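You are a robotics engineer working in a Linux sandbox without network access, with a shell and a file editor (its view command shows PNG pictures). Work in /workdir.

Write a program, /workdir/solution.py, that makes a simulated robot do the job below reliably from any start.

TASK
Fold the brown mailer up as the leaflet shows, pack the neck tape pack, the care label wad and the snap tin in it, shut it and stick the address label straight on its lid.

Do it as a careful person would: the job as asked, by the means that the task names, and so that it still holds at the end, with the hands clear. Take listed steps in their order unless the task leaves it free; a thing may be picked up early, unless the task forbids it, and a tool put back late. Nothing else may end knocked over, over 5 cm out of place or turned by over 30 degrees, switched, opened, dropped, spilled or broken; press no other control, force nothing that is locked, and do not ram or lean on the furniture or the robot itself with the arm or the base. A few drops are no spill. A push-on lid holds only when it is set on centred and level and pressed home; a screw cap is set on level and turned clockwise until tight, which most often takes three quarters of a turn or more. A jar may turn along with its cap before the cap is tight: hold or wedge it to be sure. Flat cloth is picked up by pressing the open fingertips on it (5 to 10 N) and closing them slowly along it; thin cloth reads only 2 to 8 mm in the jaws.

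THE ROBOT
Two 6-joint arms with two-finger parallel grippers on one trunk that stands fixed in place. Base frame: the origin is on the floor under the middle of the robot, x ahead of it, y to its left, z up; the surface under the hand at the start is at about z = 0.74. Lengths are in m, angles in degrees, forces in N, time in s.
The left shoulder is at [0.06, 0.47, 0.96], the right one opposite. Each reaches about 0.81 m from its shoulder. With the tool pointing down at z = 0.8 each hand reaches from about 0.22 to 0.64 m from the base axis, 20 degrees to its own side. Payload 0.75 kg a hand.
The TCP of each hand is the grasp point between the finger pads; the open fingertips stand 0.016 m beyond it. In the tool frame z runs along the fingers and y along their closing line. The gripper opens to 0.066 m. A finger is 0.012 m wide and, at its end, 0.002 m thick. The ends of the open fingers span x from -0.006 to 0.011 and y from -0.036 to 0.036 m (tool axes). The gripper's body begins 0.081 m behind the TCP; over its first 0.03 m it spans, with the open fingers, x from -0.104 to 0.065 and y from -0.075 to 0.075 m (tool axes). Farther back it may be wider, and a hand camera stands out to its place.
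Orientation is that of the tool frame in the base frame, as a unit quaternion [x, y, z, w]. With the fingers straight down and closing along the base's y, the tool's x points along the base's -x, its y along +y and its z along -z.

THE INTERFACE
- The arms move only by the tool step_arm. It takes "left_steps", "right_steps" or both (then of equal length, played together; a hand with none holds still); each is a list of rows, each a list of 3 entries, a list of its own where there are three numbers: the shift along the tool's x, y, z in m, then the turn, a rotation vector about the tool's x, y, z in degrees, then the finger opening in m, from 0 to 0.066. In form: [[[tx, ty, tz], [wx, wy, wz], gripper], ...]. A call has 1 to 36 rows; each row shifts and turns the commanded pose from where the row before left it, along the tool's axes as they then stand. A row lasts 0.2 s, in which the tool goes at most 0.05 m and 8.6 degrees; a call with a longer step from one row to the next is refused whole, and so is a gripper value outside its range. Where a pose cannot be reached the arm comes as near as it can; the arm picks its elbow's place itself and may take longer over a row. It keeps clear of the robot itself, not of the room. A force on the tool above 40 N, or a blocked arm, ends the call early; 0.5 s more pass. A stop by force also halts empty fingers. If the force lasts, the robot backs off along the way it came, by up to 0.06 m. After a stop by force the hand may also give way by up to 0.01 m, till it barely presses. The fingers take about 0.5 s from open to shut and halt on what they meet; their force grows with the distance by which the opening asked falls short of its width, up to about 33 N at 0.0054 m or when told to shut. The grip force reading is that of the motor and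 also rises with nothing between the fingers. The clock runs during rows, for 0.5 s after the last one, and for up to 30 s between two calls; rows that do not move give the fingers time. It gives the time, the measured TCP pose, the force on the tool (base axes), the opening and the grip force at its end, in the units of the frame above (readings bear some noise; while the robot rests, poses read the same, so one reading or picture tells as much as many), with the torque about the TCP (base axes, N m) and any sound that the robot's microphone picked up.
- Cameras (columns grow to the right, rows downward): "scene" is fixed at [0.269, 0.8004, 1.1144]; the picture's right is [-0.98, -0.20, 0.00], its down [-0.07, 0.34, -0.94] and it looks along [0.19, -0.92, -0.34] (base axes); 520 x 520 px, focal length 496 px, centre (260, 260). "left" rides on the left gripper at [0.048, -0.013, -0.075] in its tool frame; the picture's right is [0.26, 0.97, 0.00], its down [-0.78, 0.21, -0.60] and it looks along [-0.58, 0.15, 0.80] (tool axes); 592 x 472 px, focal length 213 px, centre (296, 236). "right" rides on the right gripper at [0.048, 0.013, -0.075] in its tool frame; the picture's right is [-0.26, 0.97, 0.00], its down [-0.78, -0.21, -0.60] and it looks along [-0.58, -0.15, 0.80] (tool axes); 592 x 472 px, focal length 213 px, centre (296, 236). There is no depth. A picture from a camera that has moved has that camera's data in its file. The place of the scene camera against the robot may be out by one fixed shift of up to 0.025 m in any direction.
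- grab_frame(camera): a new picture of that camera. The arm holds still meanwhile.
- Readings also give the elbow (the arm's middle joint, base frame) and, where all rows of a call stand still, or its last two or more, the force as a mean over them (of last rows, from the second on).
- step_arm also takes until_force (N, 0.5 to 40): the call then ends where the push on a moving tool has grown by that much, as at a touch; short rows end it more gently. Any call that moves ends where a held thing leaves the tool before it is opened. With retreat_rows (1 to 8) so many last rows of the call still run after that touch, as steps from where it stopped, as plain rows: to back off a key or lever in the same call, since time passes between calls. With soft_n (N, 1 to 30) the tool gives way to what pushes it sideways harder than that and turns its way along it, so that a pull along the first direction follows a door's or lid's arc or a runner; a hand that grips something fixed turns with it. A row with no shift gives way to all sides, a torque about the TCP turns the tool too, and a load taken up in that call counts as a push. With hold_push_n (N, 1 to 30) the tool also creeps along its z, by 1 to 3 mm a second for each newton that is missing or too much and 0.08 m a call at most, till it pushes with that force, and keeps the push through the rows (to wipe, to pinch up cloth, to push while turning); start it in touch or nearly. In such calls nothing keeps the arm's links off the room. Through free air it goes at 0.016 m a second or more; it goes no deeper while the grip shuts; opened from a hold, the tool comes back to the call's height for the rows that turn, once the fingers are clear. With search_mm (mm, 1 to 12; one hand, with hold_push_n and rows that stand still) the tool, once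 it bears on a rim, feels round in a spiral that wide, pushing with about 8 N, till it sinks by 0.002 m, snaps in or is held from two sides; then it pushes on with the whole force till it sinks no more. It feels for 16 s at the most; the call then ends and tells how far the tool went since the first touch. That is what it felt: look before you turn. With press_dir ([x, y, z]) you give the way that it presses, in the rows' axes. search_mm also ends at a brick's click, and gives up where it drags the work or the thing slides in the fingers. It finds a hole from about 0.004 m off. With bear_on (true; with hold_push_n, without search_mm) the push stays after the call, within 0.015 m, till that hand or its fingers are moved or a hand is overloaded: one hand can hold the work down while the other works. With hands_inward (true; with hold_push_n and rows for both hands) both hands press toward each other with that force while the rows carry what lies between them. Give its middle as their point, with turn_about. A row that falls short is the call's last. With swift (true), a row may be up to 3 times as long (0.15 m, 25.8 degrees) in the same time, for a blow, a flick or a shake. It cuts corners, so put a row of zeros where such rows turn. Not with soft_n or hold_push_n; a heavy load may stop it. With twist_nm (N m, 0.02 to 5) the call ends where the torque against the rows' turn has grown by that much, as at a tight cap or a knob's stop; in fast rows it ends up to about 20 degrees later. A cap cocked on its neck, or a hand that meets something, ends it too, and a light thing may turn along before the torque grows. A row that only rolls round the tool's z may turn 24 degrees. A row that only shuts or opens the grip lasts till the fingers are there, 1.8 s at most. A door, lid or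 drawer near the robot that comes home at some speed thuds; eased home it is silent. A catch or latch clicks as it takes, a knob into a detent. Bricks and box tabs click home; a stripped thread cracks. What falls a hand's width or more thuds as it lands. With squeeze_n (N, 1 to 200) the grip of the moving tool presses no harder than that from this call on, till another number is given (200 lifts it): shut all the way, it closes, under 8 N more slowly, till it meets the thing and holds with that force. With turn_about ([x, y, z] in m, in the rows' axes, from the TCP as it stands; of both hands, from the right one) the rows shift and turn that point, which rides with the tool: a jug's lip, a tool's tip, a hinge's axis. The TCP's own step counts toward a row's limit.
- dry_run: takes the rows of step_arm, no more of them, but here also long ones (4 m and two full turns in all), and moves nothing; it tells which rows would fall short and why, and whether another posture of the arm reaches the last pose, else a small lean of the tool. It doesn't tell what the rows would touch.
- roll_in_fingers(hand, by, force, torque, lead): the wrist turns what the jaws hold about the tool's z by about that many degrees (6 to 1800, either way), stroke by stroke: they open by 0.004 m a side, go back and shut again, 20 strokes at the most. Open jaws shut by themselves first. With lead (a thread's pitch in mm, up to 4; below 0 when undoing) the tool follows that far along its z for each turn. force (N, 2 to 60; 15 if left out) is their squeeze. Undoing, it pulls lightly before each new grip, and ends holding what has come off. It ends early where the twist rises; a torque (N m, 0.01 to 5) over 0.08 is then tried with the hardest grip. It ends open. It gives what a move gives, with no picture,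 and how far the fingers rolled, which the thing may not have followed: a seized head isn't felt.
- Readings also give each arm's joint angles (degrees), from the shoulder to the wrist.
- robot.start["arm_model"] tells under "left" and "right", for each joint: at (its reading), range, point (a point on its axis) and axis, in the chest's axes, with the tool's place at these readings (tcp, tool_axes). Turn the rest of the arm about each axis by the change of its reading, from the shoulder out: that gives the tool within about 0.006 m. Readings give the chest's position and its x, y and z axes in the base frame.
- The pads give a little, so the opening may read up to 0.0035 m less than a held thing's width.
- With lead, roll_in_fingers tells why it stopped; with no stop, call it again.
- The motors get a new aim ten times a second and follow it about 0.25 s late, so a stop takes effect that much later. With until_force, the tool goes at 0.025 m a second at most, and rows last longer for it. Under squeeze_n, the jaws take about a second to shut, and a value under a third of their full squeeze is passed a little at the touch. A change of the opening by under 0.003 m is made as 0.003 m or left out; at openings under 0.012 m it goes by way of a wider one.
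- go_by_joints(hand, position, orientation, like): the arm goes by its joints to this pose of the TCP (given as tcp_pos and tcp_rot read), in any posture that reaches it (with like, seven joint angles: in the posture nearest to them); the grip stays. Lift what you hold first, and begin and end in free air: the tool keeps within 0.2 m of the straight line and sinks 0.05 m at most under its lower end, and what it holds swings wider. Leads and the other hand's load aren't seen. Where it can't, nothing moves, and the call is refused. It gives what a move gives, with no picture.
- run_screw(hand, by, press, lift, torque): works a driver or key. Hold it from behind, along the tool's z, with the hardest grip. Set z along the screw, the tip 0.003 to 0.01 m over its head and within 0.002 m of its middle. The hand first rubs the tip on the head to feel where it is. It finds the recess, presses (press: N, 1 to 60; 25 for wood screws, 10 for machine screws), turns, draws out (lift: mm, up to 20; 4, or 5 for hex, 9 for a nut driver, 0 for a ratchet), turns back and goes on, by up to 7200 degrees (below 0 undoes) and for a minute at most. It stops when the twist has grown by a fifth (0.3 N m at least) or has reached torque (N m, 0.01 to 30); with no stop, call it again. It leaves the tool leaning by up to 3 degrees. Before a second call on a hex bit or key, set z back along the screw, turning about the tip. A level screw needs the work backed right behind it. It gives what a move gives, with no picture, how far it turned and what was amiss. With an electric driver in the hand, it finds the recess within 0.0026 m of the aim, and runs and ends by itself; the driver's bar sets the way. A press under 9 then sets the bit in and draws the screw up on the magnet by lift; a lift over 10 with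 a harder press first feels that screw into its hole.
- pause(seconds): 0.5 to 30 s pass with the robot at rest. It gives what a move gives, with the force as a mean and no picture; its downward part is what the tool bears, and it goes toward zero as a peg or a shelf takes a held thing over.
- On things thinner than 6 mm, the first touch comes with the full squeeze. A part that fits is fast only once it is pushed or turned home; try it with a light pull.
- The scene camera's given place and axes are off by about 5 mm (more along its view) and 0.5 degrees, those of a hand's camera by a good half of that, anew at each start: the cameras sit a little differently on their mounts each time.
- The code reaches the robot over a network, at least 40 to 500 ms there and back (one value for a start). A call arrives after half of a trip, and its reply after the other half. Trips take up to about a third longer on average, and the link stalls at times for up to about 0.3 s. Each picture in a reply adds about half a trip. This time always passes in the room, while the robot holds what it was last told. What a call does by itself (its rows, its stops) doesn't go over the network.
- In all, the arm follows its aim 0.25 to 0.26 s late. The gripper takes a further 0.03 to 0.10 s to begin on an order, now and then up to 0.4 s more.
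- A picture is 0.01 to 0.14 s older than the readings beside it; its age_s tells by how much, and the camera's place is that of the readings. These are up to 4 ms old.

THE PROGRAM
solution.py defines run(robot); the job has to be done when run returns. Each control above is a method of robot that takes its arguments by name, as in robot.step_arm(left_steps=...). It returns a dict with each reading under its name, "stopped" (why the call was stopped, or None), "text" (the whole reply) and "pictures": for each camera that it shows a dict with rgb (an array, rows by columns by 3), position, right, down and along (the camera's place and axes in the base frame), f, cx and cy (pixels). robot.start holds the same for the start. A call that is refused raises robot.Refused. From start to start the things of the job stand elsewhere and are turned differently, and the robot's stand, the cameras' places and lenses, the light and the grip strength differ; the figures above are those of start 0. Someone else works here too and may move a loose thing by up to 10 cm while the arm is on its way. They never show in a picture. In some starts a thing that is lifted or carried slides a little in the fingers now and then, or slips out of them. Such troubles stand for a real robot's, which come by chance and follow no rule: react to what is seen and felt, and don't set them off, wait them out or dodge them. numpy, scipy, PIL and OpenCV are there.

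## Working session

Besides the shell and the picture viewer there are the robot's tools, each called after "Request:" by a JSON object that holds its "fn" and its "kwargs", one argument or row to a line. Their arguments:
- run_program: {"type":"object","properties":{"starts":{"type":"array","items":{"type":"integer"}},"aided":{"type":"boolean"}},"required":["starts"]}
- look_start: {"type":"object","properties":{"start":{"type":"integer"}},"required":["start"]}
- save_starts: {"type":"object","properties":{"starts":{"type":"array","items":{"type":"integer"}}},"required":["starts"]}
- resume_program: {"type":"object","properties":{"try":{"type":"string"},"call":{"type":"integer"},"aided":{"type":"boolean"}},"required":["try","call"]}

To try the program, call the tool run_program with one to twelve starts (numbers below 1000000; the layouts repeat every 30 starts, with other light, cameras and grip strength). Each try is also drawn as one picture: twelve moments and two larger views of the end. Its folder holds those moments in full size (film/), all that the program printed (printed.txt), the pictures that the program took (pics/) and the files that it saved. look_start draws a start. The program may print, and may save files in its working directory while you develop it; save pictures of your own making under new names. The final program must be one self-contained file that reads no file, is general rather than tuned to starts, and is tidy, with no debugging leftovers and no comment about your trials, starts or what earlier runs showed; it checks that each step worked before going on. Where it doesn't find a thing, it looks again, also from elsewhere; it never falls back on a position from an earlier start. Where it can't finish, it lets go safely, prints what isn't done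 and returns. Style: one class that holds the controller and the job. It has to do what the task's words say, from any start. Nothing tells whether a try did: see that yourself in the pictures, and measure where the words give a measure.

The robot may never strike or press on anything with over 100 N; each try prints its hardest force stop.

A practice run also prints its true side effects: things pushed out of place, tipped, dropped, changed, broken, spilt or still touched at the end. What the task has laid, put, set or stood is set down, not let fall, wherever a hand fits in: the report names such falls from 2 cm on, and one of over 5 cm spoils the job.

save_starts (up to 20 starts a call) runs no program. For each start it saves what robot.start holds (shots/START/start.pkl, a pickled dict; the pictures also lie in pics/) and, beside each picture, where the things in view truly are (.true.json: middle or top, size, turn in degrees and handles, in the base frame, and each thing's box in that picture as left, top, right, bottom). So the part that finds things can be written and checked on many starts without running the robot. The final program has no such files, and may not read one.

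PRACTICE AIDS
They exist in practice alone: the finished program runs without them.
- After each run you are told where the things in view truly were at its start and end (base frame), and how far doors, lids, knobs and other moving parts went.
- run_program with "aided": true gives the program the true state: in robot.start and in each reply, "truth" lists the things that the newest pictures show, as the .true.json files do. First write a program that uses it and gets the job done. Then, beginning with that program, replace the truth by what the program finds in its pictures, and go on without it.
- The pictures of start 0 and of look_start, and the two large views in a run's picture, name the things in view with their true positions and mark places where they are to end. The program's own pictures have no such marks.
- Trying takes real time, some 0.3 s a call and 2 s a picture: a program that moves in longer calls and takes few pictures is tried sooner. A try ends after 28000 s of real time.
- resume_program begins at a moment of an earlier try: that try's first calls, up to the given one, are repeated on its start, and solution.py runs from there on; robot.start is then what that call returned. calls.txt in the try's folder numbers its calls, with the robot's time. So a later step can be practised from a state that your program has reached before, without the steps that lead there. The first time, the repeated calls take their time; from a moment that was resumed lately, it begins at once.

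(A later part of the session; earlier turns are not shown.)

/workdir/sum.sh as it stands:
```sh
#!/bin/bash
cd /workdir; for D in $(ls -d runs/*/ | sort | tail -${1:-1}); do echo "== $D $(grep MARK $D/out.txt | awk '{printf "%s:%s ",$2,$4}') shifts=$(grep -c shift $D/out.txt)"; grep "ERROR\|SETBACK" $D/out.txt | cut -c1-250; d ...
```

Request:
{"fn": "run_program", "kwargs": {
  "starts": [20,21,22,23,24,25,26,27,28,29],
  "aided": false
}}

```text
start 20: the program ran to its end; ended at 1333 s after 701 calls; force stops 0; side effects: none; picture: runs/115_start20/film.png
truly, at the start (base frame, m): brown mailer middle [0.303, 0.127, 0.741], turned -93.0 degrees; neck tape pack middle [0.301, 0.515, 0.756], turned 39.0 degrees; brown mailer inside top [0.307, 0.127, 0.743], turned -93.0 degrees; care label wad middle [0.393, 0.412, 0.757], turned 46.0 degrees; snap tin middle [0.351, 0.465, 0.757], turned 42.0 degrees; address label middle [0.343, -0.225, 0.816], turned -80.0 degrees; brown mailer right outer wall middle [0.296, 0.002, 0.741], turned to -0.0 degrees (shut 90.0, open 0.0); brown mailer right front ear middle [0.21, 0.017, 0.741], turned to -0.0 degrees (shut 90.0, open 0.0); brown mailer right wall top middle [0.294, -0.033, 0.741], turned to 0.0 degrees (shut 90.0, open 0.0); brown mailer front wall middle [0.215, 0.132, 0.741], turned to 0.0 degrees (shut 90.0, open 0.0); brown mailer right back ear middle [0.383, 0.007, 0.741], turned to 0.0 degrees (shut 90.0, open 0.0); brown mailer right inner wall middle [0.292, -0.067, 0.741], turned to 0.0 degrees (shut 90.0, open 0.0); brown mailer back wall middle [0.391, 0.122, 0.741], turned to -0.0 degrees (shut 90.0, open 0.0); brown mailer right lid wing middle [0.471, 0.012, 0.741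], turned to 0.0 degrees (shut 90.0, open 0.0); brown mailer left outer wall middle [0.31, 0.252, 0.741], turned to -0.0 degrees (shut 90.0, open 0.0); brown mailer left front ear middle [0.223, 0.247, 0.741], turned to -0.0 degrees (shut 90.0, open 0.0)
truly, at the end (base frame, m): address label middle [0.382, 0.068, 0.804], turned -81.0 degrees; brown mailer left wall top middle [0.366, 0.157, 0.805], turned to 89.0 degrees (shut 90.0, open 0.0); brown mailer right wall top middle [0.397, -0.021, 0.804], turned to 94.1 degrees (shut 90.0, open 0.0); label feeder middle [0.402, -0.214, 0.777], turned -81.0 degrees; brown mailer left outer wall middle [0.365, 0.16, 0.773], turned to 89.6 degrees (shut 90.0, open 0.0); brown mailer right outer wall middle [0.398, -0.024, 0.773], turned to 89.6 degrees (shut 90.0, open 0.0); brown mailer left inner wall middle [0.366, 0.153, 0.774], turned to 90.3 degrees (shut 90.0, open 0.0); brown mailer left lid wing middle [0.369, 0.147, 0.779], turned to 95.1 degrees (shut 90.0, open 0.0); brown mailer right lid wing middle [0.396, -0.011, 0.779], turned to 94.2 degrees (shut 90.0, open 0.0); brown mailer right inner wall middle [0.396, -0.017, 0.773], turned to 85.2 degrees (shut 90.0, open 0.0); brown mailer lid middle [0.382, 0.068, 0.802], turned to 91.4 degrees (shut 90.0, open 0.0); brown mailer front wall middle [0.325, 0.058, 0.773], turned to 89.4 degrees (shut 90.0, open 0.0); brown mailer tuck flap middle [0.328, 0.059, 0.772], turned to 88.2 degrees (shut 90.0, open 0.0); brown mailer back wall middle [0.436, 0.078, 0.773], turned to 91.0 degrees (shut 90.0, open 0.0); trim board middle [0.346, 0.464, 0.744], turned 42.0 degrees; pressing cloth middle [0.47, -0.409, 0.762], its own corners [[0.421, -0.491, 0.75], [0.524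, -0.483, 0.748], [0.528, -0.334, 0.767], [0.391, -0.345, 0.796]], 35% lying open
truly, parts that move: brown mailer right outer wall turns from 90 (shut) to 0 (open) degrees: -0 at the start, -0.5 to 90.4 on the way, 89.6 at the end; brown mailer right front ear turns from 90 (shut) to 0 (open) degrees: -0 at the start, -61.9 to 140.9 on the way, 89.5 at the end; brown mailer right wall top turns from 90 (shut) to 0 (open) degrees: 0 at the start, -0.1 to 98.1 on the way, 94.1 at the end; brown mailer front wall turns from 90 (shut) to 0 (open) degrees: 0 at the start, 0 to 157.5 on the way, 89.4 at the end; brown mailer right back ear turns from 90 (shut) to 0 (open) degrees: 0 at the start, -41.8 to 145.4 on the way, 89.5 at the end; brown mailer right inner wall turns from 90 (shut) to 0 (open) degrees: 0 at the start, -0.1 to 110.9 on the way, 85.2 at the end; brown mailer back wall turns from 90 (shut) to 0 (open) degrees: -0 at the start, -0 to 162.8 on the way, 91 at the end; brown mailer right lid wing turns from 90 (shut) to 0 (open) degrees: 0 at the start, 0 to 158 on the way, 94.2 at the end

start 21: the program ran to its end; ended at 1435 s after 663 calls; force stops 0; side effects: none; picture: runs/115_start21/film.png
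truly, at the start (base frame, m): brown mailer middle [0.347, -0.041, 0.741], turned -116.0 degrees; neck tape pack middle [0.548, 0.3, 0.756], turned -118.0 degrees; brown mailer inside top [0.351, -0.043, 0.743], turned -116.0 degrees; care label wad middle [0.422, 0.358, 0.757], turned -111.0 degrees; snap tin middle [0.481, 0.326, 0.757], turned -115.0 degrees; address label middle [0.426, -0.318, 0.816], turned -105.0 degrees; trim board middle [0.486, 0.328, 0.744], turned -115.0 degrees; brown mailer left inner wall middle [0.433, 0.133, 0.741], turned to 0.0 degrees (shut 90.0, open 0.0); brown mailer right front ear middle [0.219, -0.106, 0.741], turned to -0.0 degrees (shut 90.0, open 0.0); brown mailer right outer wall middle [0.292, -0.153, 0.741], turned to -0.0 degrees (shut 90.0, open 0.0); brown mailer front wall middle [0.269, -0.002, 0.741], turned to 0.0 degrees (shut 90.0, open 0.0); brown mailer left wall top middle [0.418, 0.102, 0.741], turned to 0.0 degrees (shut 90.0, open 0.0); brown mailer right wall top middle [0.277, -0.185, 0.741], turned to 0.0 degrees (shut 90.0, open 0.0); brown mailer left front ear middle [0.32, 0.1, 0.741], turned to -0.0 degrees (shut 90.0, open 0.0); brown mailer right inner wall middle [0.262, -0.215, 0.741], turned to 0.0 degrees (shut 90.0, open 0.0); brown mailer right back ear middle [0.374, -0.183, 0.741], turned to 0.0 degrees (shut 90.0, open 0.0)
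truly, at the end (base frame, m): address label middle [0.333, 0.03, 0.804], turned -88.0 degrees; brown mailer right wall top middle [0.335, -0.057, 0.804], turned to 92.3 degrees (shut 90.0, open 0.0); brown mailer left wall top middle [0.324, 0.123, 0.805], turned to 89.1 degrees (shut 90.0, open 0.0); brown mailer right outer wall middle [0.335, -0.06, 0.773], turned to 89.6 degrees (shut 90.0, open 0.0); brown mailer left outer wall middle [0.323, 0.126, 0.773], turned to 89.6 degrees (shut 90.0, open 0.0); brown mailer right lid wing middle [0.335, -0.047, 0.779], turned to 95.2 degrees (shut 90.0, open 0.0); brown mailer right inner wall middle [0.334, -0.053, 0.773], turned to 87.1 degrees (shut 90.0, open 0.0); brown mailer left inner wall middle [0.324, 0.119, 0.774], turned to 90.3 degrees (shut 90.0, open 0.0); brown mailer left lid wing middle [0.325, 0.113, 0.779], turned to 95.0 degrees (shut 90.0, open 0.0); brown mailer lid middle [0.33, 0.033, 0.802], turned to 91.4 degrees (shut 90.0, open 0.0); brown mailer front wall middle [0.272, 0.03, 0.773], turned to 89.4 degrees (shut 90.0, open 0.0); brown mailer tuck flap middle [0.275, 0.03, 0.772], turned to 88.1 degrees (shut 90.0, open 0.0); brown mailer back wall middle [0.385, 0.036, 0.773], turned to 91.0 degrees (shut 90.0, open 0.0); trim board middle [0.486, 0.328, 0.744], turned -115.0 degrees; label feeder middle [0.485, -0.332, 0.777], turned -105.0 degrees; pressing cloth middle [0.52, -0.509, 0.762], its own corners [[0.471, -0.591, 0.75], [0.574, -0.583, 0.748], [0.578, -0.434, 0.767], [0.441, -0.445, 0.796]], 35% lying open
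truly, parts that move: brown mailer left inner wall turns from 90 (shut) to 0 (open) degrees: 0 at the start, -0.4 to 110.5 on the way, 90.3 at the end; brown mailer right front ear turns from 90 (shut) to 0 (open) degrees: -0 at the start, -49.8 to 144.8 on the way, 89.5 at the end; brown mailer right outer wall turns from 90 (shut) to 0 (open) degrees: -0 at the start, -0.9 to 90.4 on the way, 89.6 at the end; brown mailer front wall turns from 90 (shut) to 0 (open) degrees: 0 at the start, 0 to 153.8 on the way, 89.4 at the end; brown mailer left wall top turns from 90 (shut) to 0 (open) degrees: 0 at the start, -1 to 98 on the way, 89.1 at the end; brown mailer right wall top turns from 90 (shut) to 0 (open) degrees: 0 at the start, -1.4 to 98 on the way, 92.3 at the end; brown mailer left front ear turns from 90 (shut) to 0 (open) degrees: -0 at the start, -23.1 to 146.6 on the way, 89.5 at the end; brown mailer right inner wall turns from 90 (shut) to 0 (open) degrees: 0 at the start, -0.4 to 114.2 on the way, 87.1 at the end

start 22: the program ran to its end; ended at 1317 s after 630 calls; force stops 0; side effects: none; picture: runs/115_start22/film.png
truly, at the start (base frame, m): brown mailer middle [0.33, -0.043, 0.741], turned -87.0 degrees; neck tape pack middle [0.434, 0.308, 0.756], turned 20.0 degrees; brown mailer inside top [0.334, -0.043, 0.743], turned -87.0 degrees; care label wad middle [0.488, 0.181, 0.757], turned 27.0 degrees; snap tin middle [0.465, 0.244, 0.757], turned 23.0 degrees; address label middle [0.371, -0.343, 0.816], turned -99.0 degrees; brown mailer right back ear middle [0.423, -0.153, 0.741], turned to 0.0 degrees (shut 90.0, open 0.0); brown mailer right outer wall middle [0.337, -0.168, 0.741], turned to -0.0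 degrees (shut 90.0, open 0.0); brown mailer right wall top middle [0.339, -0.203, 0.741], turned to 0.0 degrees (shut 90.0, open 0.0); brown mailer right inner wall middle [0.341, -0.237, 0.741], turned to 0.0 degrees (shut 90.0, open 0.0); brown mailer back wall middle [0.418, -0.038, 0.741], turned to -0.0 degrees (shut 90.0, open 0.0); brown mailer right lid wing middle [0.51, -0.138, 0.741], turned to 0.0 degrees (shut 90.0, open 0.0); brown mailer right front ear middle [0.25, -0.163, 0.741], turned to -0.0 degrees (shut 90.0, open 0.0); label feeder middle [0.431, -0.352, 0.777], turned -99.0 degrees; brown mailer lid middle [0.504, -0.033, 0.741], turned to -0.0 degrees (shut 90.0, open 0.0); brown mailer front wall middle [0.242, -0.048, 0.741], turned to 0.0 degrees (shut 90.0, open 0.0)
truly, at the end (base frame, m): address label middle [0.307, -0.007, 0.804], turned -86.0 degrees; brown mailer left wall top middle [0.3, 0.084, 0.805], turned to 88.5 degrees (shut 90.0, open 0.0); brown mailer right wall top middle [0.314, -0.096, 0.804], turned to 94.1 degrees (shut 90.0, open 0.0); brown mailer left outer wall middle [0.3, 0.087, 0.773], turned to 89.6 degrees (shut 90.0, open 0.0); brown mailer right outer wall middle [0.315, -0.099, 0.773], turned to 89.6 degrees (shut 90.0, open 0.0); brown mailer left inner wall middle [0.301, 0.08, 0.774], turned to 90.8 degrees (shut 90.0, open 0.0); brown mailer left lid wing middle [0.302, 0.073, 0.779], turned to 95.5 degrees (shut 90.0, open 0.0); brown mailer right lid wing middle [0.315, -0.086, 0.779], turned to 95.7 degrees (shut 90.0, open 0.0); brown mailer right inner wall middle [0.314, -0.092, 0.773], turned to 85.3 degrees (shut 90.0, open 0.0); brown mailer lid middle [0.308, -0.006, 0.802], turned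 to 91.3 degrees (shut 90.0, open 0.0); label feeder middle [0.431, -0.352, 0.777], turned -99.0 degrees; brown mailer front wall middle [0.251, -0.011, 0.773], turned to 89.3 degrees (shut 90.0, open 0.0); brown mailer tuck flap middle [0.254, -0.01, 0.772], turned to 88.2 degrees (shut 90.0, open 0.0); brown mailer back wall middle [0.363, -0.002, 0.773], turned to 91.1 degrees (shut 90.0, open 0.0); trim board middle [0.461, 0.245, 0.744], turned 23.0 degrees; pressing cloth middle [0.47, -0.559, 0.762], its own corners [[0.421, -0.641, 0.75], [0.524, -0.633, 0.748], [0.528, -0.484, 0.767], [0.391, -0.495, 0.796]], 35% lying open
truly, parts that move: brown mailer right back ear turns from 90 (shut) to 0 (open) degrees: 0 at the start, -41.9 to 145.5 on the way, 89.5 at the end; brown mailer right outer wall turns from 90 (shut) to 0 (open) degrees: -0 at the start, -0 to 90.4 on the way, 89.6 at the end; brown mailer right wall top turns from 90 (shut) to 0 (open) degrees: 0 at the start, -0.3 to 98 on the way, 94.1 at the end; brown mailer right inner wall turns from 90 (shut) to 0 (open) degrees: 0 at the start, -0.3 to 113 on the way, 85.3 at the end; brown mailer back wall turns from 90 (shut) to 0 (open) degrees: -0 at the start, -0 to 163 on the way, 91.1 at the end; brown mailer right lid wing turns from 90 (shut) to 0 (open) degrees: 0 at the start, 0 to 160.2 on the way, 95.7 at the end; brown mailer right front ear turns from 90 (shut) to 0 (open) degrees: -0 at the start, -58.7 to 143.4 on the way, 89.5 at the end; brown mailer lid turns from 90 (shut) to 0 (open) degrees: -0 at the start, -59.9 to 91.4 on the way, 91.3 at the end

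start 23: the program ran to its end; ended at 1259 s after 636 calls; force stops 2, the hardest at 40 N; side effects: none; picture: runs/115_start23/film.png
truly, at the start (base frame, m): brown mailer middle [0.325, 0.083, 0.741], turned -114.0 degrees; neck tape pack middle [0.434, 0.36, 0.756], turned 84.0 degrees; brown mailer inside top [0.329, 0.081, 0.743], turned -114.0 degrees; care label wad middle [0.572, 0.353, 0.757], turned 91.0 degrees; snap tin middle [0.505, 0.36, 0.757], turned 87.0 degrees; address label middle [0.391, -0.17, 0.816], turned -108.0 degrees; brown mailer right outer wall middle [0.275, -0.032, 0.741], turned to -0.0 degrees (shut 90.0, open 0.0); brown mailer right wall top middle [0.261, -0.064, 0.741], turned to 0.0 degrees (shut 90.0, open 0.0); brown mailer right back ear middle [0.358, -0.057, 0.741], turned to 0.0 degrees (shut 90.0, open 0.0); brown mailer right inner wall middle [0.247, -0.095, 0.741], turned to 0.0 degrees (shut 90.0, open 0.0); brown mailer right front ear middle [0.2, 0.012, 0.741], turned to -0.0 degrees (shut 90.0, open 0.0); brown mailer back wall middle [0.406, 0.047, 0.741], turned to -0.0 degrees (shut 90.0, open 0.0); brown mailer front wall middle [0.245, 0.118, 0.741], turned to 0.0 degrees (shut 90.0, open 0.0); brown mailer right lid wing middle [0.443, -0.084, 0.741], turned to 0.0 degrees (shut 90.0, open 0.0); label feeder middle [0.449, -0.188, 0.777], turned -108.0 degrees; brown mailer lid middle [0.485, 0.013, 0.741], turned to -0.0 degrees (shut 90.0, open 0.0)
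truly, at the end (base frame, m): address label middle [0.338, 0.056, 0.804], turned -85.0 degrees; brown mailer right wall top middle [0.345, -0.036, 0.804], turned to 94.1 degrees (shut 90.0, open 0.0); brown mailer left wall top middle [0.328, 0.144, 0.805], turned to 89.9 degrees (shut 90.0, open 0.0); brown mailer right outer wall middle [0.345, -0.039, 0.773], turned to 89.6 degrees (shut 90.0, open 0.0); brown mailer left outer wall middle [0.328, 0.147, 0.773], turned to 89.6 degrees (shut 90.0, open 0.0); brown mailer right lid wing middle [0.345, -0.025, 0.779], turned to 95.0 degrees (shut 90.0, open 0.0); brown mailer right inner wall middle [0.344, -0.032, 0.773], turned to 85.3 degrees (shut 90.0, open 0.0); brown mailer left inner wall middle [0.329, 0.14, 0.774], turned to 89.4 degrees (shut 90.0, open 0.0); brown mailer left lid wing middle [0.331, 0.134, 0.779], turned to 94.9 degrees (shut 90.0, open 0.0); label feeder middle [0.449, -0.188, 0.777], turned -108.0 degrees; brown mailer lid middle [0.337, 0.054, 0.802], turned to 91.5 degrees (shut 90.0, open 0.0); brown mailer front wall middle [0.28, 0.049, 0.773], turned to 89.4 degrees (shut 90.0, open 0.0); brown mailer tuck flap middle [0.283, 0.049, 0.772], turned to 88.1 degrees (shut 90.0, open 0.0); brown mailer back wall middle [0.392, 0.059, 0.773], turned to 90.9 degrees (shut 90.0, open 0.0); trim board middle [0.502, 0.357, 0.744], turned 87.0 degrees; pressing cloth middle [0.47, -0.409, 0.762], its own corners [[0.421, -0.491, 0.75], [0.524, -0.483, 0.748], [0.528, -0.334, 0.767], [0.391, -0.345, 0.796]], 35% lying open
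truly, parts that move: brown mailer right outer wall turns from 90 (shut) to 0 (open) degrees: -0 at the start, -1.4 to 90.4 on the way, 89.6 at the end; brown mailer right wall top turns from 90 (shut) to 0 (open) degrees: 0 at the start, -0.7 to 98.2 on the way, 94.1 at the end; brown mailer right back ear turns from 90 (shut) to 0 (open) degrees: 0 at the start, -44.3 to 145.3 on the way, 89.5 at the end; brown mailer right inner wall turns from 90 (shut) to 0 (open) degrees: 0 at the start, -0.1 to 114 on the way, 85.3 at the end; brown mailer right front ear turns from 90 (shut) to 0 (open) degrees: -0 at the start, -68.9 to 141.2 on the way, 89.5 at the end; brown mailer back wall turns from 90 (shut) to 0 (open) degrees: -0 at the start, -0 to 163.3 on the way, 90.9 at the end; brown mailer front wall turns from 90 (shut) to 0 (open) degrees: 0 at the start, 0 to 159.4 on the way, 89.4 at the end; brown mailer right lid wing turns from 90 (shut) to 0 (open) degrees: 0 at the start, 0 to 159.4 on the way, 95 at the end

start 24: the program ran to its end; ended at 1356 s after 672 calls; force stops 0; side effects: none; picture: runs/115_start24/film.png
truly, at the start (base frame, m): brown mailer middle [0.334, 0.102, 0.741], turned -72.0 degrees; neck tape pack middle [0.367, 0.513, 0.756], turned -28.0 degrees; brown mailer inside top [0.338, 0.103, 0.743], turned -72.0 degrees; care label wad middle [0.309, 0.387, 0.757], turned -21.0 degrees; snap tin middle [0.341, 0.447, 0.757], turned -25.0 degrees; address label middle [0.384, -0.195, 0.816], turned -95.0 degrees; brown mailer right front ear middle [0.288, -0.034, 0.741], turned to -0.0 degrees (shut 90.0, open 0.0); brown mailer right outer wall middle [0.373, -0.017, 0.741], turned to -0.0 degrees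 (shut 90.0, open 0.0); brown mailer front wall middle [0.251, 0.075, 0.741], turned to 0.0 degrees (shut 90.0, open 0.0); brown mailer right wall top middle [0.384, -0.05, 0.741], turned to 0.0 degrees (shut 90.0, open 0.0); brown mailer right inner wall middle [0.395, -0.082, 0.741], turned to 0.0 degrees (shut 90.0, open 0.0); brown mailer left inner wall middle [0.273, 0.287, 0.741], turned to 0.0 degrees (shut 90.0, open 0.0); trim board middle [0.338, 0.451, 0.744], turned -25.0 degrees; brown mailer left wall top middle [0.284, 0.254, 0.741], turned to 0.0 degrees (shut 90.0, open 0.0); brown mailer right back ear middle [0.452, 0.02, 0.741], turned to 0.0 degrees (shut 90.0, open 0.0); brown mailer back wall middle [0.418, 0.13, 0.741], turned to -0.0 degrees (shut 90.0, open 0.0)
truly, at the end (base frame, m): address label middle [0.324, 0.035, 0.804], turned -84.0 degrees; brown mailer right wall top middle [0.336, -0.056, 0.804], turned to 94.1 degrees (shut 90.0, open 0.0); brown mailer left wall top middle [0.317, 0.123, 0.805], turned to 88.3 degrees (shut 90.0, open 0.0); brown mailer right outer wall middle [0.336, -0.059, 0.773], turned to 89.6 degrees (shut 90.0, open 0.0); brown mailer left outer wall middle [0.317, 0.127, 0.773], turned to 89.6 degrees (shut 90.0, open 0.0); brown mailer right lid wing middle [0.336, -0.046, 0.779], turned to 94.6 degrees (shut 90.0, open 0.0); brown mailer right inner wall middle [0.336, -0.052, 0.773], turned to 85.3 degrees (shut 90.0, open 0.0); brown mailer left lid wing middle [0.319, 0.114, 0.779], turned to 93.4 degrees (shut 90.0, open 0.0); brown mailer left inner wall middle [0.318, 0.12, 0.774], turned to 91.1 degrees (shut 90.0, open 0.0); label feeder middle [0.444, -0.2, 0.777], turned -95.0 degrees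; brown mailer lid middle [0.327, 0.034, 0.802], turned to 91.4 degrees (shut 90.0, open 0.0); brown mailer front wall middle [0.27, 0.028, 0.773], turned to 89.4 degrees (shut 90.0, open 0.0); brown mailer tuck flap middle [0.273, 0.028, 0.772], turned to 88.2 degrees (shut 90.0, open 0.0); brown mailer back wall middle [0.382, 0.039, 0.773], turned to 91.0 degrees (shut 90.0, open 0.0); trim board middle [0.338, 0.451, 0.744], turned -25.0 degrees; pressing cloth middle [0.471, -0.408, 0.762], its own corners [[0.421, -0.491, 0.75], [0.525, -0.483, 0.748], [0.528, -0.334, 0.767], [0.392, -0.345, 0.796]], 35% lying open
truly, parts that move: brown mailer right front ear turns from 90 (shut) to 0 (open) degrees: -0 at the start, -35.5 to 142.4 on the way, 89.5 at the end; brown mailer right outer wall turns from 90 (shut) to 0 (open) degrees: -0 at the start, -2.1 to 90.4 on the way, 89.6 at the end; brown mailer front wall turns from 90 (shut) to 0 (open) degrees: 0 at the start, 0 to 151 on the way, 89.4 at the end; brown mailer right wall top turns from 90 (shut) to 0 (open) degrees: 0 at the start, -0.2 to 99.1 on the way, 94.1 at the end; brown mailer right inner wall turns from 90 (shut) to 0 (open) degrees: 0 at the start, -0.1 to 115.2 on the way, 85.3 at the end; brown mailer left inner wall turns from 90 (shut) to 0 (open) degrees: 0 at the start, -0.1 to 114.8 on the way, 91.1 at the end; brown mailer left wall top turns from 90 (shut) to 0 (open) degrees: 0 at the start, -1 to 96.9 on the way, 88.3 at the end; brown mailer right back ear turns from 90 (shut) to 0 (open) degrees: 0 at the start, -43.2 to 146.3 on the way, 89.5 at the end

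start 25: the program ran to its end; ended at 1430 s after 662 calls; force stops 0; side effects: none; picture: runs/115_start25/film.png
truly, at the start (base frame, m): brown mailer middle [0.326, 0.075, 0.741], turned -85.0 degrees; neck tape pack middle [0.445, 0.45, 0.756], turned 20.0 degrees; brown mailer inside top [0.33, 0.075, 0.743], turned -85.0 degrees; care label wad middle [0.499, 0.323, 0.757], turned 27.0 degrees; snap tin middle [0.476, 0.386, 0.757], turned 23.0 degrees; address label middle [0.365, -0.194, 0.816], turned -119.0 degrees; brown mailer right front ear middle [0.251, -0.048, 0.741], turned to -0.0 degrees (shut 90.0, open 0.0); brown mailer right outer wall middle [0.338, -0.049, 0.741], turned to -0.0 degrees (shut 90.0, open 0.0); brown mailer front wall middle [0.239, 0.067, 0.741], turned to 0.0 degrees (shut 90.0, open 0.0); brown mailer right wall top middle [0.342, -0.084, 0.741], turned to 0.0 degrees (shut 90.0, open 0.0); brown mailer right inner wall middle [0.345, -0.118, 0.741], turned to 0.0 degrees (shut 90.0, open 0.0); brown mailer right back ear middle [0.424, -0.031, 0.741], turned to 0.0 degrees (shut 90.0, open 0.0); brown mailer back wall middle [0.414, 0.083, 0.741], turned to -0.0 degrees (shut 90.0, open 0.0); brown mailer left inner wall middle [0.308, 0.268, 0.741], turned to 0.0 degrees (shut 90.0, open 0.0); trim board middle [0.471, 0.387, 0.744], turned 23.0 degrees; brown mailer left wall top middle [0.311, 0.234, 0.741], turned to 0.0 degrees (shut 90.0, open 0.0)
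truly, at the end (base frame, m): address label middle [0.383, 0.075, 0.804], turned -82.0 degrees; brown mailer right wall top middle [0.399, -0.015, 0.805], turned to 90.1 degrees (shut 90.0, open 0.0); brown mailer left wall top middle [0.37, 0.163, 0.805], turned to 88.4 degrees (shut 90.0, open 0.0); label feeder middle [0.418, -0.224, 0.777], turned -119.0 degrees; brown mailer right outer wall middle [0.399, -0.018, 0.773], turned to 89.6 degrees (shut 90.0, open 0.0); brown mailer left outer wall middle [0.37, 0.167, 0.773], turned to 89.6 degrees (shut 90.0, open 0.0); brown mailer right lid wing middle [0.398, -0.005, 0.779], turned to 94.6 degrees (shut 90.0, open 0.0); brown mailer right inner wall middle [0.398, -0.011, 0.774], turned to 89.3 degrees (shut 90.0, open 0.0); brown mailer left inner wall middle [0.371, 0.16, 0.774], turned to 91.0 degrees (shut 90.0, open 0.0); brown mailer left lid wing middle [0.373, 0.153, 0.779], turned to 95.3 degrees (shut 90.0, open 0.0); brown mailer lid middle [0.385, 0.074, 0.802], turned to 91.4 degrees (shut 90.0, open 0.0); brown mailer front wall middle [0.328, 0.065, 0.773], turned to 89.4 degrees (shut 90.0, open 0.0); brown mailer tuck flap middle [0.331, 0.066, 0.772], turned to 88.1 degrees (shut 90.0, open 0.0); trim board middle [0.471, 0.387, 0.744], turned 23.0 degrees; brown mailer back wall middle [0.44, 0.083, 0.773], turned to 91.0 degrees (shut 90.0, open 0.0); pressing cloth middle [0.471, -0.458, 0.762], its own corners [[0.421, -0.541, 0.75], [0.525, -0.533, 0.748], [0.528, -0.384, 0.767], [0.392, -0.395, 0.796]], 35% lying open
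truly, parts that move: brown mailer right front ear turns from 90 (shut) to 0 (open) degrees: -0 at the start, -56.3 to 144 on the way, 89.5 at the end; brown mailer right outer wall turns from 90 (shut) to 0 (open) degrees: -0 at the start, -1 to 90.4 on the way, 89.6 at the end; brown mailer front wall turns from 90 (shut) to 0 (open) degrees: 0 at the start, 0 to 156.6 on the way, 89.4 at the end; brown mailer right wall top turns from 90 (shut) to 0 (open) degrees: 0 at the start, -1.3 to 98.2 on the way, 90.1 at the end; brown mailer right inner wall turns from 90 (shut) to 0 (open) degrees: 0 at the start, -0.2 to 115.6 on the way, 89.3 at the end; brown mailer right back ear turns from 90 (shut) to 0 (open) degrees: 0 at the start, -45.2 to 144.7 on the way, 89.5 at the end; brown mailer back wall turns from 90 (shut) to 0 (open) degrees: -0 at the start, -0 to 163 on the way, 91 at the end; brown mailer left inner wall turns from 90 (shut) to 0 (open) degrees: 0 at the start, -0.1 to 116.2 on the way, 91 at the end

start 26: the program ran to its end; ended at 1320 s after 623 calls; force stops 0; side effects: none; picture: runs/115_start26/film.png
truly, at the start (base frame, m): brown mailer middle [0.308, 0.004, 0.741], turned -64.0 degrees; neck tape pack middle [0.347, 0.465, 0.756], turned -7.0 degrees; brown mailer inside top [0.312, 0.006, 0.743], turned -64.0 degrees; care label wad middle [0.339, 0.327, 0.757], turned 0.0 degrees; snap tin middle [0.347, 0.394, 0.757], turned -4.0 degrees; address label middle [0.4, -0.268, 0.816], turned -100.0 degrees; brown mailer front wall middle [0.23, -0.035, 0.741], turned to 0.0 degrees (shut 90.0, open 0.0); brown mailer back wall middle [0.387, 0.043, 0.741], turned to -0.0 degrees (shut 90.0, open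 0.0); brown mailer left outer wall middle [0.253, 0.116, 0.741], turned to -0.0 degrees (shut 90.0, open 0.0); trim board middle [0.343, 0.397, 0.744], turned -4.0 degrees; brown mailer left front ear middle [0.18, 0.069, 0.741], turned to -0.0 degrees (shut 90.0, open 0.0); brown mailer right outer wall middle [0.364, -0.108, 0.741], turned to -0.0 degrees (shut 90.0, open 0.0); brown mailer left back ear middle [0.335, 0.146, 0.741], turned to 0.0 degrees (shut 90.0, open 0.0); brown mailer right front ear middle [0.282, -0.137, 0.741], turned to -0.0 degrees (shut 90.0, open 0.0); brown mailer left wall top middle [0.237, 0.147, 0.741], turned to 0.0 degrees (shut 90.0, open 0.0); brown mailer right back ear middle [0.437, -0.06, 0.741], turned to 0.0 degrees (shut 90.0, open 0.0)
truly, at the end (base frame, m): address label middle [0.368, 0.056, 0.804], turned -81.0 degrees; brown mailer left wall top middle [0.355, 0.145, 0.805], turned to 87.9 degrees (shut 90.0, open 0.0); brown mailer right wall top middle [0.384, -0.033, 0.804], turned to 94.0 degrees (shut 90.0, open 0.0); brown mailer left outer wall middle [0.354, 0.148, 0.773], turned to 89.6 degrees (shut 90.0, open 0.0); brown mailer left lid wing middle [0.357, 0.136, 0.779], turned to 92.8 degrees (shut 90.0, open 0.0); brown mailer left inner wall middle [0.355, 0.141, 0.774], turned to 91.5 degrees (shut 90.0, open 0.0); brown mailer right outer wall middle [0.384, -0.037, 0.773], turned to 89.6 degrees (shut 90.0, open 0.0); brown mailer right lid wing middle [0.383, -0.024, 0.779], turned to 92.4 degrees (shut 90.0, open 0.0); brown mailer right inner wall middle [0.383, -0.029, 0.773], turned to 85.3 degrees (shut 90.0, open 0.0); label feeder middle [0.46, -0.278, 0.777], turned -100.0 degrees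; trim board middle [0.343, 0.397, 0.744], turned -4.0 degrees; brown mailer lid middle [0.369, 0.056, 0.802], turned to 91.3 degrees (shut 90.0, open 0.0); brown mailer front wall middle [0.313, 0.047, 0.773], turned to 89.2 degrees (shut 90.0, open 0.0); brown mailer tuck flap middle [0.316, 0.047, 0.772], turned to 88.3 degrees (shut 90.0, open 0.0); brown mailer back wall middle [0.424, 0.065, 0.773], turned to 91.1 degrees (shut 90.0, open 0.0); pressing cloth middle [0.47, -0.459, 0.762], its own corners [[0.421, -0.541, 0.75], [0.524, -0.533, 0.748], [0.528, -0.384, 0.767], [0.391, -0.395, 0.796]], 35% lying open
truly, parts that move: brown mailer front wall turns from 90 (shut) to 0 (open) degrees: 0 at the start, 0 to 159.4 on the way, 89.2 at the end; brown mailer back wall turns from 90 (shut) to 0 (open) degrees: -0 at the start, -0 to 163.1 on the way, 91.1 at the end; brown mailer left outer wall turns from 90 (shut) to 0 (open) degrees: -0 at the start, -4.4 to 90.4 on the way, 89.6 at the end; brown mailer left front ear turns from 90 (shut) to 0 (open) degrees: -0 at the start, -34 to 144.5 on the way, 89.5 at the end; brown mailer right outer wall turns from 90 (shut) to 0 (open) degrees: -0 at the start, -0.7 to 90.3 on the way, 89.6 at the end; brown mailer left back ear turns from 90 (shut) to 0 (open) degrees: 0 at the start, -78.8 to 145.5 on the way, 89.5 at the end; brown mailer right front ear turns from 90 (shut) to 0 (open) degrees: -0 at the start, -69.1 to 144.1 on the way, 89.5 at the end; brown mailer left wall top turns from 90 (shut) to 0 (open) degrees: 0 at the start, -0.2 to 98.8 on the way, 87.9 at the end

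start 27: the program ran to its end; ended at 1339 s after 639 calls; force stops 0; side effects: none; picture: runs/115_start27/film.png
truly, at the start (base frame, m): brown mailer middle [0.298, -0.017, 0.741], turned -91.0 degrees; neck tape pack middle [0.323, 0.338, 0.756], turned 73.0 degrees; brown mailer inside top [0.302, -0.017, 0.743], turned -91.0 degrees; care label wad middle [0.457, 0.303, 0.757], turned 80.0 degrees; snap tin middle [0.393, 0.324, 0.757], turned 76.0 degrees; address label middle [0.367, -0.325, 0.816], turned -78.0 degrees; brown mailer back wall middle [0.386, -0.019, 0.741], turned to -0.0 degrees (shut 90.0, open 0.0); brown mailer right back ear middle [0.381, -0.134, 0.741], turned to 0.0 degrees (shut 90.0, open 0.0); brown mailer right outer wall middle [0.295, -0.142, 0.741], turned to -0.0 degrees (shut 90.0, open 0.0); brown mailer right wall top middle [0.294, -0.177, 0.741], turned to 0.0 degrees (shut 90.0, open 0.0); brown mailer lid middle [0.472, -0.022, 0.741], turned to -0.0 degrees (shut 90.0, open 0.0); brown mailer front wall middle [0.21, -0.015, 0.741], turned to 0.0 degrees (shut 90.0, open 0.0); brown mailer right lid wing middle [0.47, -0.127, 0.741], turned to 0.0 degrees (shut 90.0, open 0.0); brown mailer right front ear middle [0.208, -0.13, 0.741], turned to -0.0 degrees (shut 90.0, open 0.0); brown mailer right inner wall middle [0.293, -0.211, 0.741], turned to 0.0 degrees (shut 90.0, open 0.0); brown mailer left back ear middle [0.387, 0.096, 0.741], turned to 0.0 degrees (shut 90.0, open 0.0)
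truly, at the end (base frame, m): address label middle [0.337, 0.028, 0.804], turned -86.0 degrees; brown mailer left wall top middle [0.326, 0.118, 0.805], turned to 89.1 degrees (shut 90.0, open 0.0); brown mailer right wall top middle [0.344, -0.061, 0.804], turned to 94.0 degrees (shut 90.0, open 0.0); brown mailer left outer wall middle [0.326, 0.122, 0.773], turned to 89.6 degrees (shut 90.0, open 0.0); brown mailer left inner wall middle [0.327, 0.115, 0.774], turned to 90.3 degrees (shut 90.0, open 0.0); brown mailer right outer wall middle [0.344, -0.064, 0.773], turned to 89.6 degrees (shut 90.0, open 0.0); brown mailer left lid wing middle [0.328, 0.108, 0.779], turned to 95.0 degrees (shut 90.0, open 0.0); brown mailer right lid wing middle [0.344, -0.052, 0.779], turned to 91.6 degrees (shut 90.0, open 0.0); brown mailer right inner wall middle [0.344, -0.057, 0.773], turned to 85.4 degrees (shut 90.0, open 0.0); trim board middle [0.389, 0.321, 0.744], turned 76.0 degrees; label feeder middle [0.426, -0.312, 0.777], turned -79.0 degrees; brown mailer lid middle [0.336, 0.029, 0.802], turned to 91.2 degrees (shut 90.0, open 0.0); brown mailer front wall middle [0.279, 0.023, 0.773], turned to 89.2 degrees (shut 90.0, open 0.0); brown mailer tuck flap middle [0.282, 0.023, 0.772], turned to 88.4 degrees (shut 90.0, open 0.0); brown mailer back wall middle [0.391, 0.034, 0.773], turned to 91.2 degrees (shut 90.0, open 0.0); pressing cloth middle [0.47, -0.509, 0.762], its own corners [[0.421, -0.591, 0.75], [0.524, -0.583, 0.748], [0.528, -0.434, 0.767], [0.391, -0.445, 0.796]], 35% lying open
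truly, parts that move: brown mailer back wall turns from 90 (shut) to 0 (open) degrees: -0 at the start, -0 to 163.2 on the way, 91.2 at the end; brown mailer right back ear turns from 90 (shut) to 0 (open) degrees: 0 at the start, -43.1 to 145.3 on the way, 89.6 at the end; brown mailer right outer wall turns from 90 (shut) to 0 (open) degrees: -0 at the start, -1.3 to 90.4 on the way, 89.6 at the end; brown mailer right wall top turns from 90 (shut) to 0 (open) degrees: 0 at the start, -0.8 to 98.2 on the way, 94 at the end; brown mailer lid turns from 90 (shut) to 0 (open) degrees: -0 at the start, -58.1 to 91.3 on the way, 91.2 at the end; brown mailer front wall turns from 90 (shut) to 0 (open) degrees: 0 at the start, 0 to 149.4 on the way, 89.2 at the end; brown mailer right lid wing turns from 90 (shut) to 0 (open) degrees: 0 at the start, 0 to 160.4 on the way, 91.6 at the end; brown mailer right front ear turns from 90 (shut) to 0 (open) degrees: -0 at the start, -29.5 to 144.4 on the way, 89.5 at the end

start 28: the program ran to its end; ended at 1354 s after 703 calls; force stops 1, the hardest at 43 N; side effects: none; picture: runs/115_start28/film.png
truly, at the start (base frame, m): brown mailer middle [0.362, -0.047, 0.741], turned -127.0 degrees; neck tape pack middle [0.362, 0.19, 0.756], turned 159.0 degrees; brown mailer inside top [0.365, -0.049, 0.743], turned -127.0 degrees; care label wad middle [0.405, 0.321, 0.757], turned 166.0 degrees; snap tin middle [0.381, 0.259, 0.757], turned 162.0 degrees; address label middle [0.413, -0.361, 0.816], turned -115.0 degrees; trim board middle [0.384, 0.255, 0.744], turned 162.0 degrees; brown mailer left front ear middle [0.362, 0.097, 0.741], turned to -0.0 degrees (shut 90.0, open 0.0); brown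 mailer right front ear middle [0.224, -0.086, 0.741], turned to -0.0 degrees (shut 90.0, open 0.0); brown mailer left inner wall middle [0.479, 0.108, 0.741], turned to 0.0 degrees (shut 90.0, open 0.0); brown mailer front wall middle [0.292, 0.006, 0.741], turned to 0.0 degrees (shut 90.0, open 0.0); brown mailer right outer wall middle [0.287, -0.146, 0.741], turned to -0.0 degrees (shut 90.0, open 0.0); brown mailer left wall top middle [0.459, 0.081, 0.741], turned to 0.0 degrees (shut 90.0, open 0.0); brown mailer right wall top middle [0.265, -0.174, 0.741], turned to 0.0 degrees (shut 90.0, open 0.0); brown mailer left outer wall middle [0.438, 0.053, 0.741], turned to -0.0 degrees (shut 90.0, open 0.0); brown mailer right inner wall middle [0.245, -0.202, 0.741], turned to 0.0 degrees (shut 90.0, open 0.0)
truly, at the end (base frame, m): address label middle [0.317, 0.009, 0.804], turned -85.0 degrees; brown mailer right wall top middle [0.327, -0.083, 0.804], turned to 91.0 degrees (shut 90.0, open 0.0); brown mailer left wall top middle [0.311, 0.097, 0.805], turned to 85.5 degrees (shut 90.0, open 0.0); brown mailer right outer wall middle [0.327, -0.086, 0.773], turned to 89.6 degrees (shut 90.0, open 0.0); brown mailer left outer wall middle [0.311, 0.1, 0.773], turned to 89.6 degrees (shut 90.0, open 0.0); brown mailer right lid wing middle [0.327, -0.073, 0.779], turned to 95.0 degrees (shut 90.0, open 0.0); brown mailer right inner wall middle [0.326, -0.079, 0.773], turned to 88.3 degrees (shut 90.0, open 0.0); brown mailer left inner wall middle [0.311, 0.093, 0.774], turned to 93.8 degrees (shut 90.0, open 0.0); brown mailer left lid wing middle [0.313, 0.087, 0.779], turned to 94.6 degrees (shut 90.0, open 0.0); trim board middle [0.353, 0.271, 0.744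], turned 143.0 degrees; brown mailer lid middle [0.319, 0.007, 0.802], turned to 91.4 degrees (shut 90.0, open 0.0); brown mailer front wall middle [0.262, 0.002, 0.773], turned to 89.3 degrees (shut 90.0, open 0.0); brown mailer tuck flap middle [0.265, 0.002, 0.772], turned to 88.2 degrees (shut 90.0, open 0.0); brown mailer back wall middle [0.374, 0.012, 0.773], turned to 91.0 degrees (shut 90.0, open 0.0); label feeder middle [0.468, -0.386, 0.777], turned -116.0 degrees
truly, parts that move: brown mailer left front ear turns from 90 (shut) to 0 (open) degrees: -0 at the start, -16.2 to 144.2 on the way, 89.5 at the end; brown mailer right front ear turns from 90 (shut) to 0 (open) degrees: -0 at the start, -36.8 to 144.7 on the way, 89.5 at the end; brown mailer left inner wall turns from 90 (shut) to 0 (open) degrees: 0 at the start, -0.3 to 114.2 on the way, 93.8 at the end; brown mailer front wall turns from 90 (shut) to 0 (open) degrees: 0 at the start, 0 to 150.7 on the way, 89.3 at the end; brown mailer right outer wall turns from 90 (shut) to 0 (open) degrees: -0 at the start, -0.7 to 90.4 on the way, 89.6 at the end; brown mailer left wall top turns from 90 (shut) to 0 (open) degrees: 0 at the start, -1 to 98 on the way, 85.5 at the end; brown mailer right wall top turns from 90 (shut) to 0 (open) degrees: 0 at the start, -0.4 to 98.4 on the way, 91 at the end; brown mailer left outer wall turns from 90 (shut) to 0 (open) degrees: -0 at the start, -2.9 to 90.4 on the way, 89.6 at the end

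start 29: the program ran to its end; ended at 1416 s after 665 calls; force stops 0; side effects: none; picture: runs/115_start29/film.png
truly, at the start (base frame, m): brown mailer middle [0.314, -0.033, 0.741], turned -80.0 degrees; neck tape pack middle [0.483, 0.315, 0.756], turned 15.0 degrees; brown mailer inside top [0.318, -0.032, 0.743], turned -80.0 degrees; care label wad middle [0.526, 0.184, 0.757], turned 22.0 degrees; snap tin middle [0.509, 0.248, 0.757], turned 18.0 degrees; address label middle [0.41, -0.348, 0.816], turned -78.0 degrees; brown mailer front wall middle [0.227, -0.049, 0.741], turned to 0.0 degrees (shut 90.0, open 0.0); brown mailer left wall top middle [0.285, 0.124, 0.741], turned to 0.0 degrees (shut 90.0, open 0.0); brown mailer left inner wall middle [0.279, 0.158, 0.741], turned to 0.0 degrees (shut 90.0, open 0.0); brown mailer left outer wall middle [0.291, 0.09, 0.741], turned to -0.0 degrees (shut 90.0, open 0.0); brown mailer right front ear middle [0.249, -0.162, 0.741], turned to -0.0 degrees (shut 90.0, open 0.0); brown mailer left front ear middle [0.208, 0.065, 0.741], turned to -0.0 degrees (shut 90.0, open 0.0); brown mailer right outer wall middle [0.336, -0.156, 0.741], turned to -0.0 degrees (shut 90.0, open 0.0); brown mailer back wall middle [0.4, -0.017, 0.741], turned to -0.0 degrees (shut 90.0, open 0.0); brown mailer left back ear middle [0.378, 0.096, 0.741], turned to 0.0 degrees (shut 90.0, open 0.0); brown mailer right wall top middle [0.342, -0.19, 0.741], turned to 0.0 degrees (shut 90.0, open 0.0)
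truly, at the end (base frame, m): address label middle [0.319, -0.013, 0.804], turned -86.0 degrees; brown mailer right wall top middle [0.318, -0.098, 0.804], turned to 94.0 degrees (shut 90.0, open 0.0); brown mailer left wall top middle [0.3, 0.082, 0.805], turned to 89.3 degrees (shut 90.0, open 0.0); brown mailer right outer wall middle [0.318, -0.101, 0.773], turned to 89.6 degrees (shut 90.0, open 0.0); brown mailer right lid wing middle [0.318, -0.09, 0.779], turned to 89.7 degrees (shut 90.0, open 0.0); brown mailer left outer wall middle [0.299, 0.085, 0.773], turned to 89.6 degrees (shut 90.0, open 0.0); brown mailer right inner wall middle [0.318, -0.094, 0.773], turned to 85.4 degrees (shut 90.0, open 0.0); brown mailer left inner wall middle [0.3, 0.078, 0.774], turned to 90.1 degrees (shut 90.0, open 0.0); brown mailer left lid wing middle [0.302, 0.071, 0.779], turned to 95.0 degrees (shut 90.0, open 0.0); brown mailer lid middle [0.309, -0.008, 0.802], turned to 91.3 degrees (shut 90.0, open 0.0); brown mailer front wall middle [0.252, -0.014, 0.773], turned to 89.3 degrees (shut 90.0, open 0.0); brown mailer tuck flap middle [0.255, -0.014, 0.772], turned to 88.2 degrees (shut 90.0, open 0.0); label feeder middle [0.469, -0.335, 0.777], turned -79.0 degrees; brown mailer back wall middle [0.365, -0.003, 0.773], turned to 91.1 degrees (shut 90.0, open 0.0); trim board middle [0.504, 0.25, 0.744], turned 18.0 degrees; pressing cloth middle [0.47, -0.559, 0.762], its own corners [[0.421, -0.641, 0.75], [0.524, -0.633, 0.748], [0.528, -0.484, 0.767], [0.389, -0.494, 0.793]], 36% lying open
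truly, parts that move: brown mailer front wall turns from 90 (shut) to 0 (open) degrees: 0 at the start, 0 to 156.6 on the way, 89.3 at the end; brown mailer left wall top turns from 90 (shut) to 0 (open) degrees: 0 at the start, -1.3 to 98 on the way, 89.3 at the end; brown mailer left inner wall turns from 90 (shut) to 0 (open) degrees: 0 at the start, -0.2 to 115.6 on the way, 90.1 at the end; brown mailer left outer wall turns from 90 (shut) to 0 (open) degrees: -0 at the start, -0.2 to 90.4 on the way, 89.6 at the end; brown mailer right front ear turns from 90 (shut) to 0 (open) degrees: -0 at the start, -60.2 to 140.5 on the way, 89.5 at the end; brown mailer left front ear turns from 90 (shut) to 0 (open) degrees: -0 at the start, -29.2 to 145.4 on the way, 89.5 at the end; brown mailer right outer wall turns from 90 (shut) to 0 (open) degrees: -0 at the start, -0.2 to 90.4 on the way, 89.6 at the end; brown mailer back wall turns from 90 (shut) to 0 (open) degrees: -0 at the start, -0 to 163.1 on the way, 91.1 at the end
```

```bash
cd /workdir; ./sum.sh 10 | cut -c1-330; for d in runs/115_*; do echo "$d $(grep 'in box' $d/out.txt | sed 's/ *in box //' | tr '\n' ';') $(grep -c pinned $d/out.txt) $(grep hanging $d/out.txt | tr '\n' ';') $(grep 'find label' $d/out.txt | tail -1 | cut -c1-70)"; done; grep -n "STOP" runs/115_*/out.txt | cut -c1-150
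```

```text
== runs/115_start20/ cal:48 walls:185 lbe:218 lears:239 rbe:272 ears:305 left:368 right:440 lwing:475 wings:504 packed:616 shut:643 done:701  shifts=6
== runs/115_start21/ cal:48 walls:212 lbe:233 lears:254 rbe:275 ears:296 left:358 right:430 lwing:468 wings:496 packed:577 shut:601 done:663  shifts=4
== runs/115_start22/ cal:48 walls:158 lbe:179 lears:200 rbe:221 ears:242 left:307 right:384 lwing:419 wings:448 packed:544 shut:571 done:630  shifts=3
== runs/115_start23/ cal:48 walls:162 lbe:183 lears:204 rbe:237 ears:270 left:332 right:405 lwing:443 wings:472 packed:551 shut:575 done:636  shifts=5
== runs/115_start24/ cal:48 walls:160 lbe:193 lears:214 rbe:247 ears:280 left:360 right:432 lwing:468 wings:497 packed:585 shut:610 done:672  shifts=8
== runs/115_start25/ cal:48 walls:157 lbe:190 lears:211 rbe:244 ears:277 left:352 right:422 lwing:460 wings:489 packed:574 shut:600 done:662  shifts=6
== runs/115_start26/ cal:48 walls:173 lbe:194 lears:215 rbe:236 ears:257 left:334 right:392 lwing:430 wings:459 packed:542 shut:566 done:623  shifts=5
== runs/115_start27/ cal:50 walls:168 lbe:189 lears:210 rbe:231 ears:252 left:337 right:402 lwing:440 wings:469 packed:553 shut:578 done:639  shifts=3
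== runs/115_start28/ cal:46 walls:193 lbe:226 lears:259 rbe:280 ears:301 left:375 right:449 lwing:497 wings:526 packed:616 shut:643 done:703  shifts=8
== runs/115_start29/ cal:48 walls:183 lbe:204 lears:225 rbe:246 ears:267 left:343 right:416 lwing:453 wings:492 packed:579 shut:604 done:665  shifts=6
runs/115_start20 neck tape pack [  3.1 -43.7] -1;care label wad [ 4.  49.8] 0;snap tin [2.1 3.1] -34; 1     hanging 0.9625 [0.8 2.  0.7]; [701] find label [1.0, 1.0] [381.9  71.5  99.1] err None None
runs/115_start21 neck tape pack [  3.3 -47.8] 0;care label wad [ 3.3 50.3] 0;snap tin [0.6 3.8] 5; 1     hanging 0.9125 [0.6 3.1 1.1]; [663] find label [1.0, 1.0] [329.2  30.8  91.9] err None None
runs/115_start22 neck tape pack [  1.2 -44.2] 0;care label wad [ 0.6 48.4] -2;snap tin [0.3 3.6] -10; 1     hanging 0.925 [-2.1  1.6  1.4]; [630] find label [1.0, 1.0] [309.2  -5.5  94.4] err None None
runs/115_start23 neck tape pack [  3.1 -46.3] 0;care label wad [ 1.1 49.8] -1;snap tin [3.6 2.7] -22; 1     hanging 0.95 [-0.5 -0.1  0.7]; [636] find label [1.0, 1.0] [341.8  55.8  94.4] err None None
runs/115_start24 neck tape pack [  3.1 -49.4] 0;care label wad [ 2.  48.3] -2;snap tin [0.8 3.9] -12; 1     hanging 0.9625 [ 3.5 -1.1  0.4]; [672] find label [1.0, 1.0] [323.4  35.4  95.9] err None None
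runs/115_start25 neck tape pack [ -6.  -47.2] 0;care label wad [ 2.1 50.8] 0;snap tin [2.  2.7] 1; 1     hanging 0.95 [ 1.  -1.9  1.4]; [662] find label [1.0, 0.51] [379.1  76.2  98.7] err None None
runs/115_start26 neck tape pack [ -2.4 -43.5] 3;care label wad [ 0.7 50.4] 0;snap tin [0.6 3.6] -9; 1     hanging 0.95 [1.4 2.4 0.5]; [623] find label [1.0, 1.0] [367.2  56.8  99.6] err None None
runs/115_start27 neck tape pack [  2.8 -45.5] -1;care label wad [ 3.8 50.2] 0;snap tin [4.3 3.2] -15; 1     hanging 0.925 [1.7 0.8 1.4]; [639] find label [1.0, 1.0] [338.5  33.9  93.8] err None None
runs/115_start28 neck tape pack [  1.2 -43.9] 3;care label wad [ 2.2 50.1] 0;snap tin [5.  2.6] 9; 1     hanging 0.925 [ 1.  -3.5  0.7]; [703] find label [1.0, 1.0] [320.5  14.6  95.3] err None None
runs/115_start29 neck tape pack [ -0.4 -43.4] -1;care label wad [ 1.5 50.4] 0;snap tin [0.6 3. ] -16; 1     hanging 0.925 [0.8 3.6 0.9]; [665] find label [1.0, 1.0] [320.7 -12.5  93.8] err None None
runs/115_start20/out.txt:201:  STOP 547 step_arm stopped in row 5 (left hand): the held thing left the tool; the commanded pose is now the measured on
runs/115_start20/out.txt:205:  STOP 562 step_arm stopped in row 6 (left hand): the held thing left the tool; the commanded pose is now the measured on
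runs/115_start22/out.txt:188:  STOP 512 step_arm stopped in row 6 (left hand): the held thing left the tool; the commanded pose is now the measured on
runs/115_start23/out.txt:54:  STOP 147 step_arm stopped in row 5 (left hand): the force on the tool passed its limit at 40 N (the readings are from af
runs/115_start23/out.txt:56:  STOP 149 step_arm stopped in row 9 (left hand): the force on the tool passed its limit at 40 N (the readings are from af
runs/115_start28/out.txt:135:  STOP 400 step_arm stopped in row 8 (right hand): the force on the tool passed its limit at 43 N (the readings are from 
```

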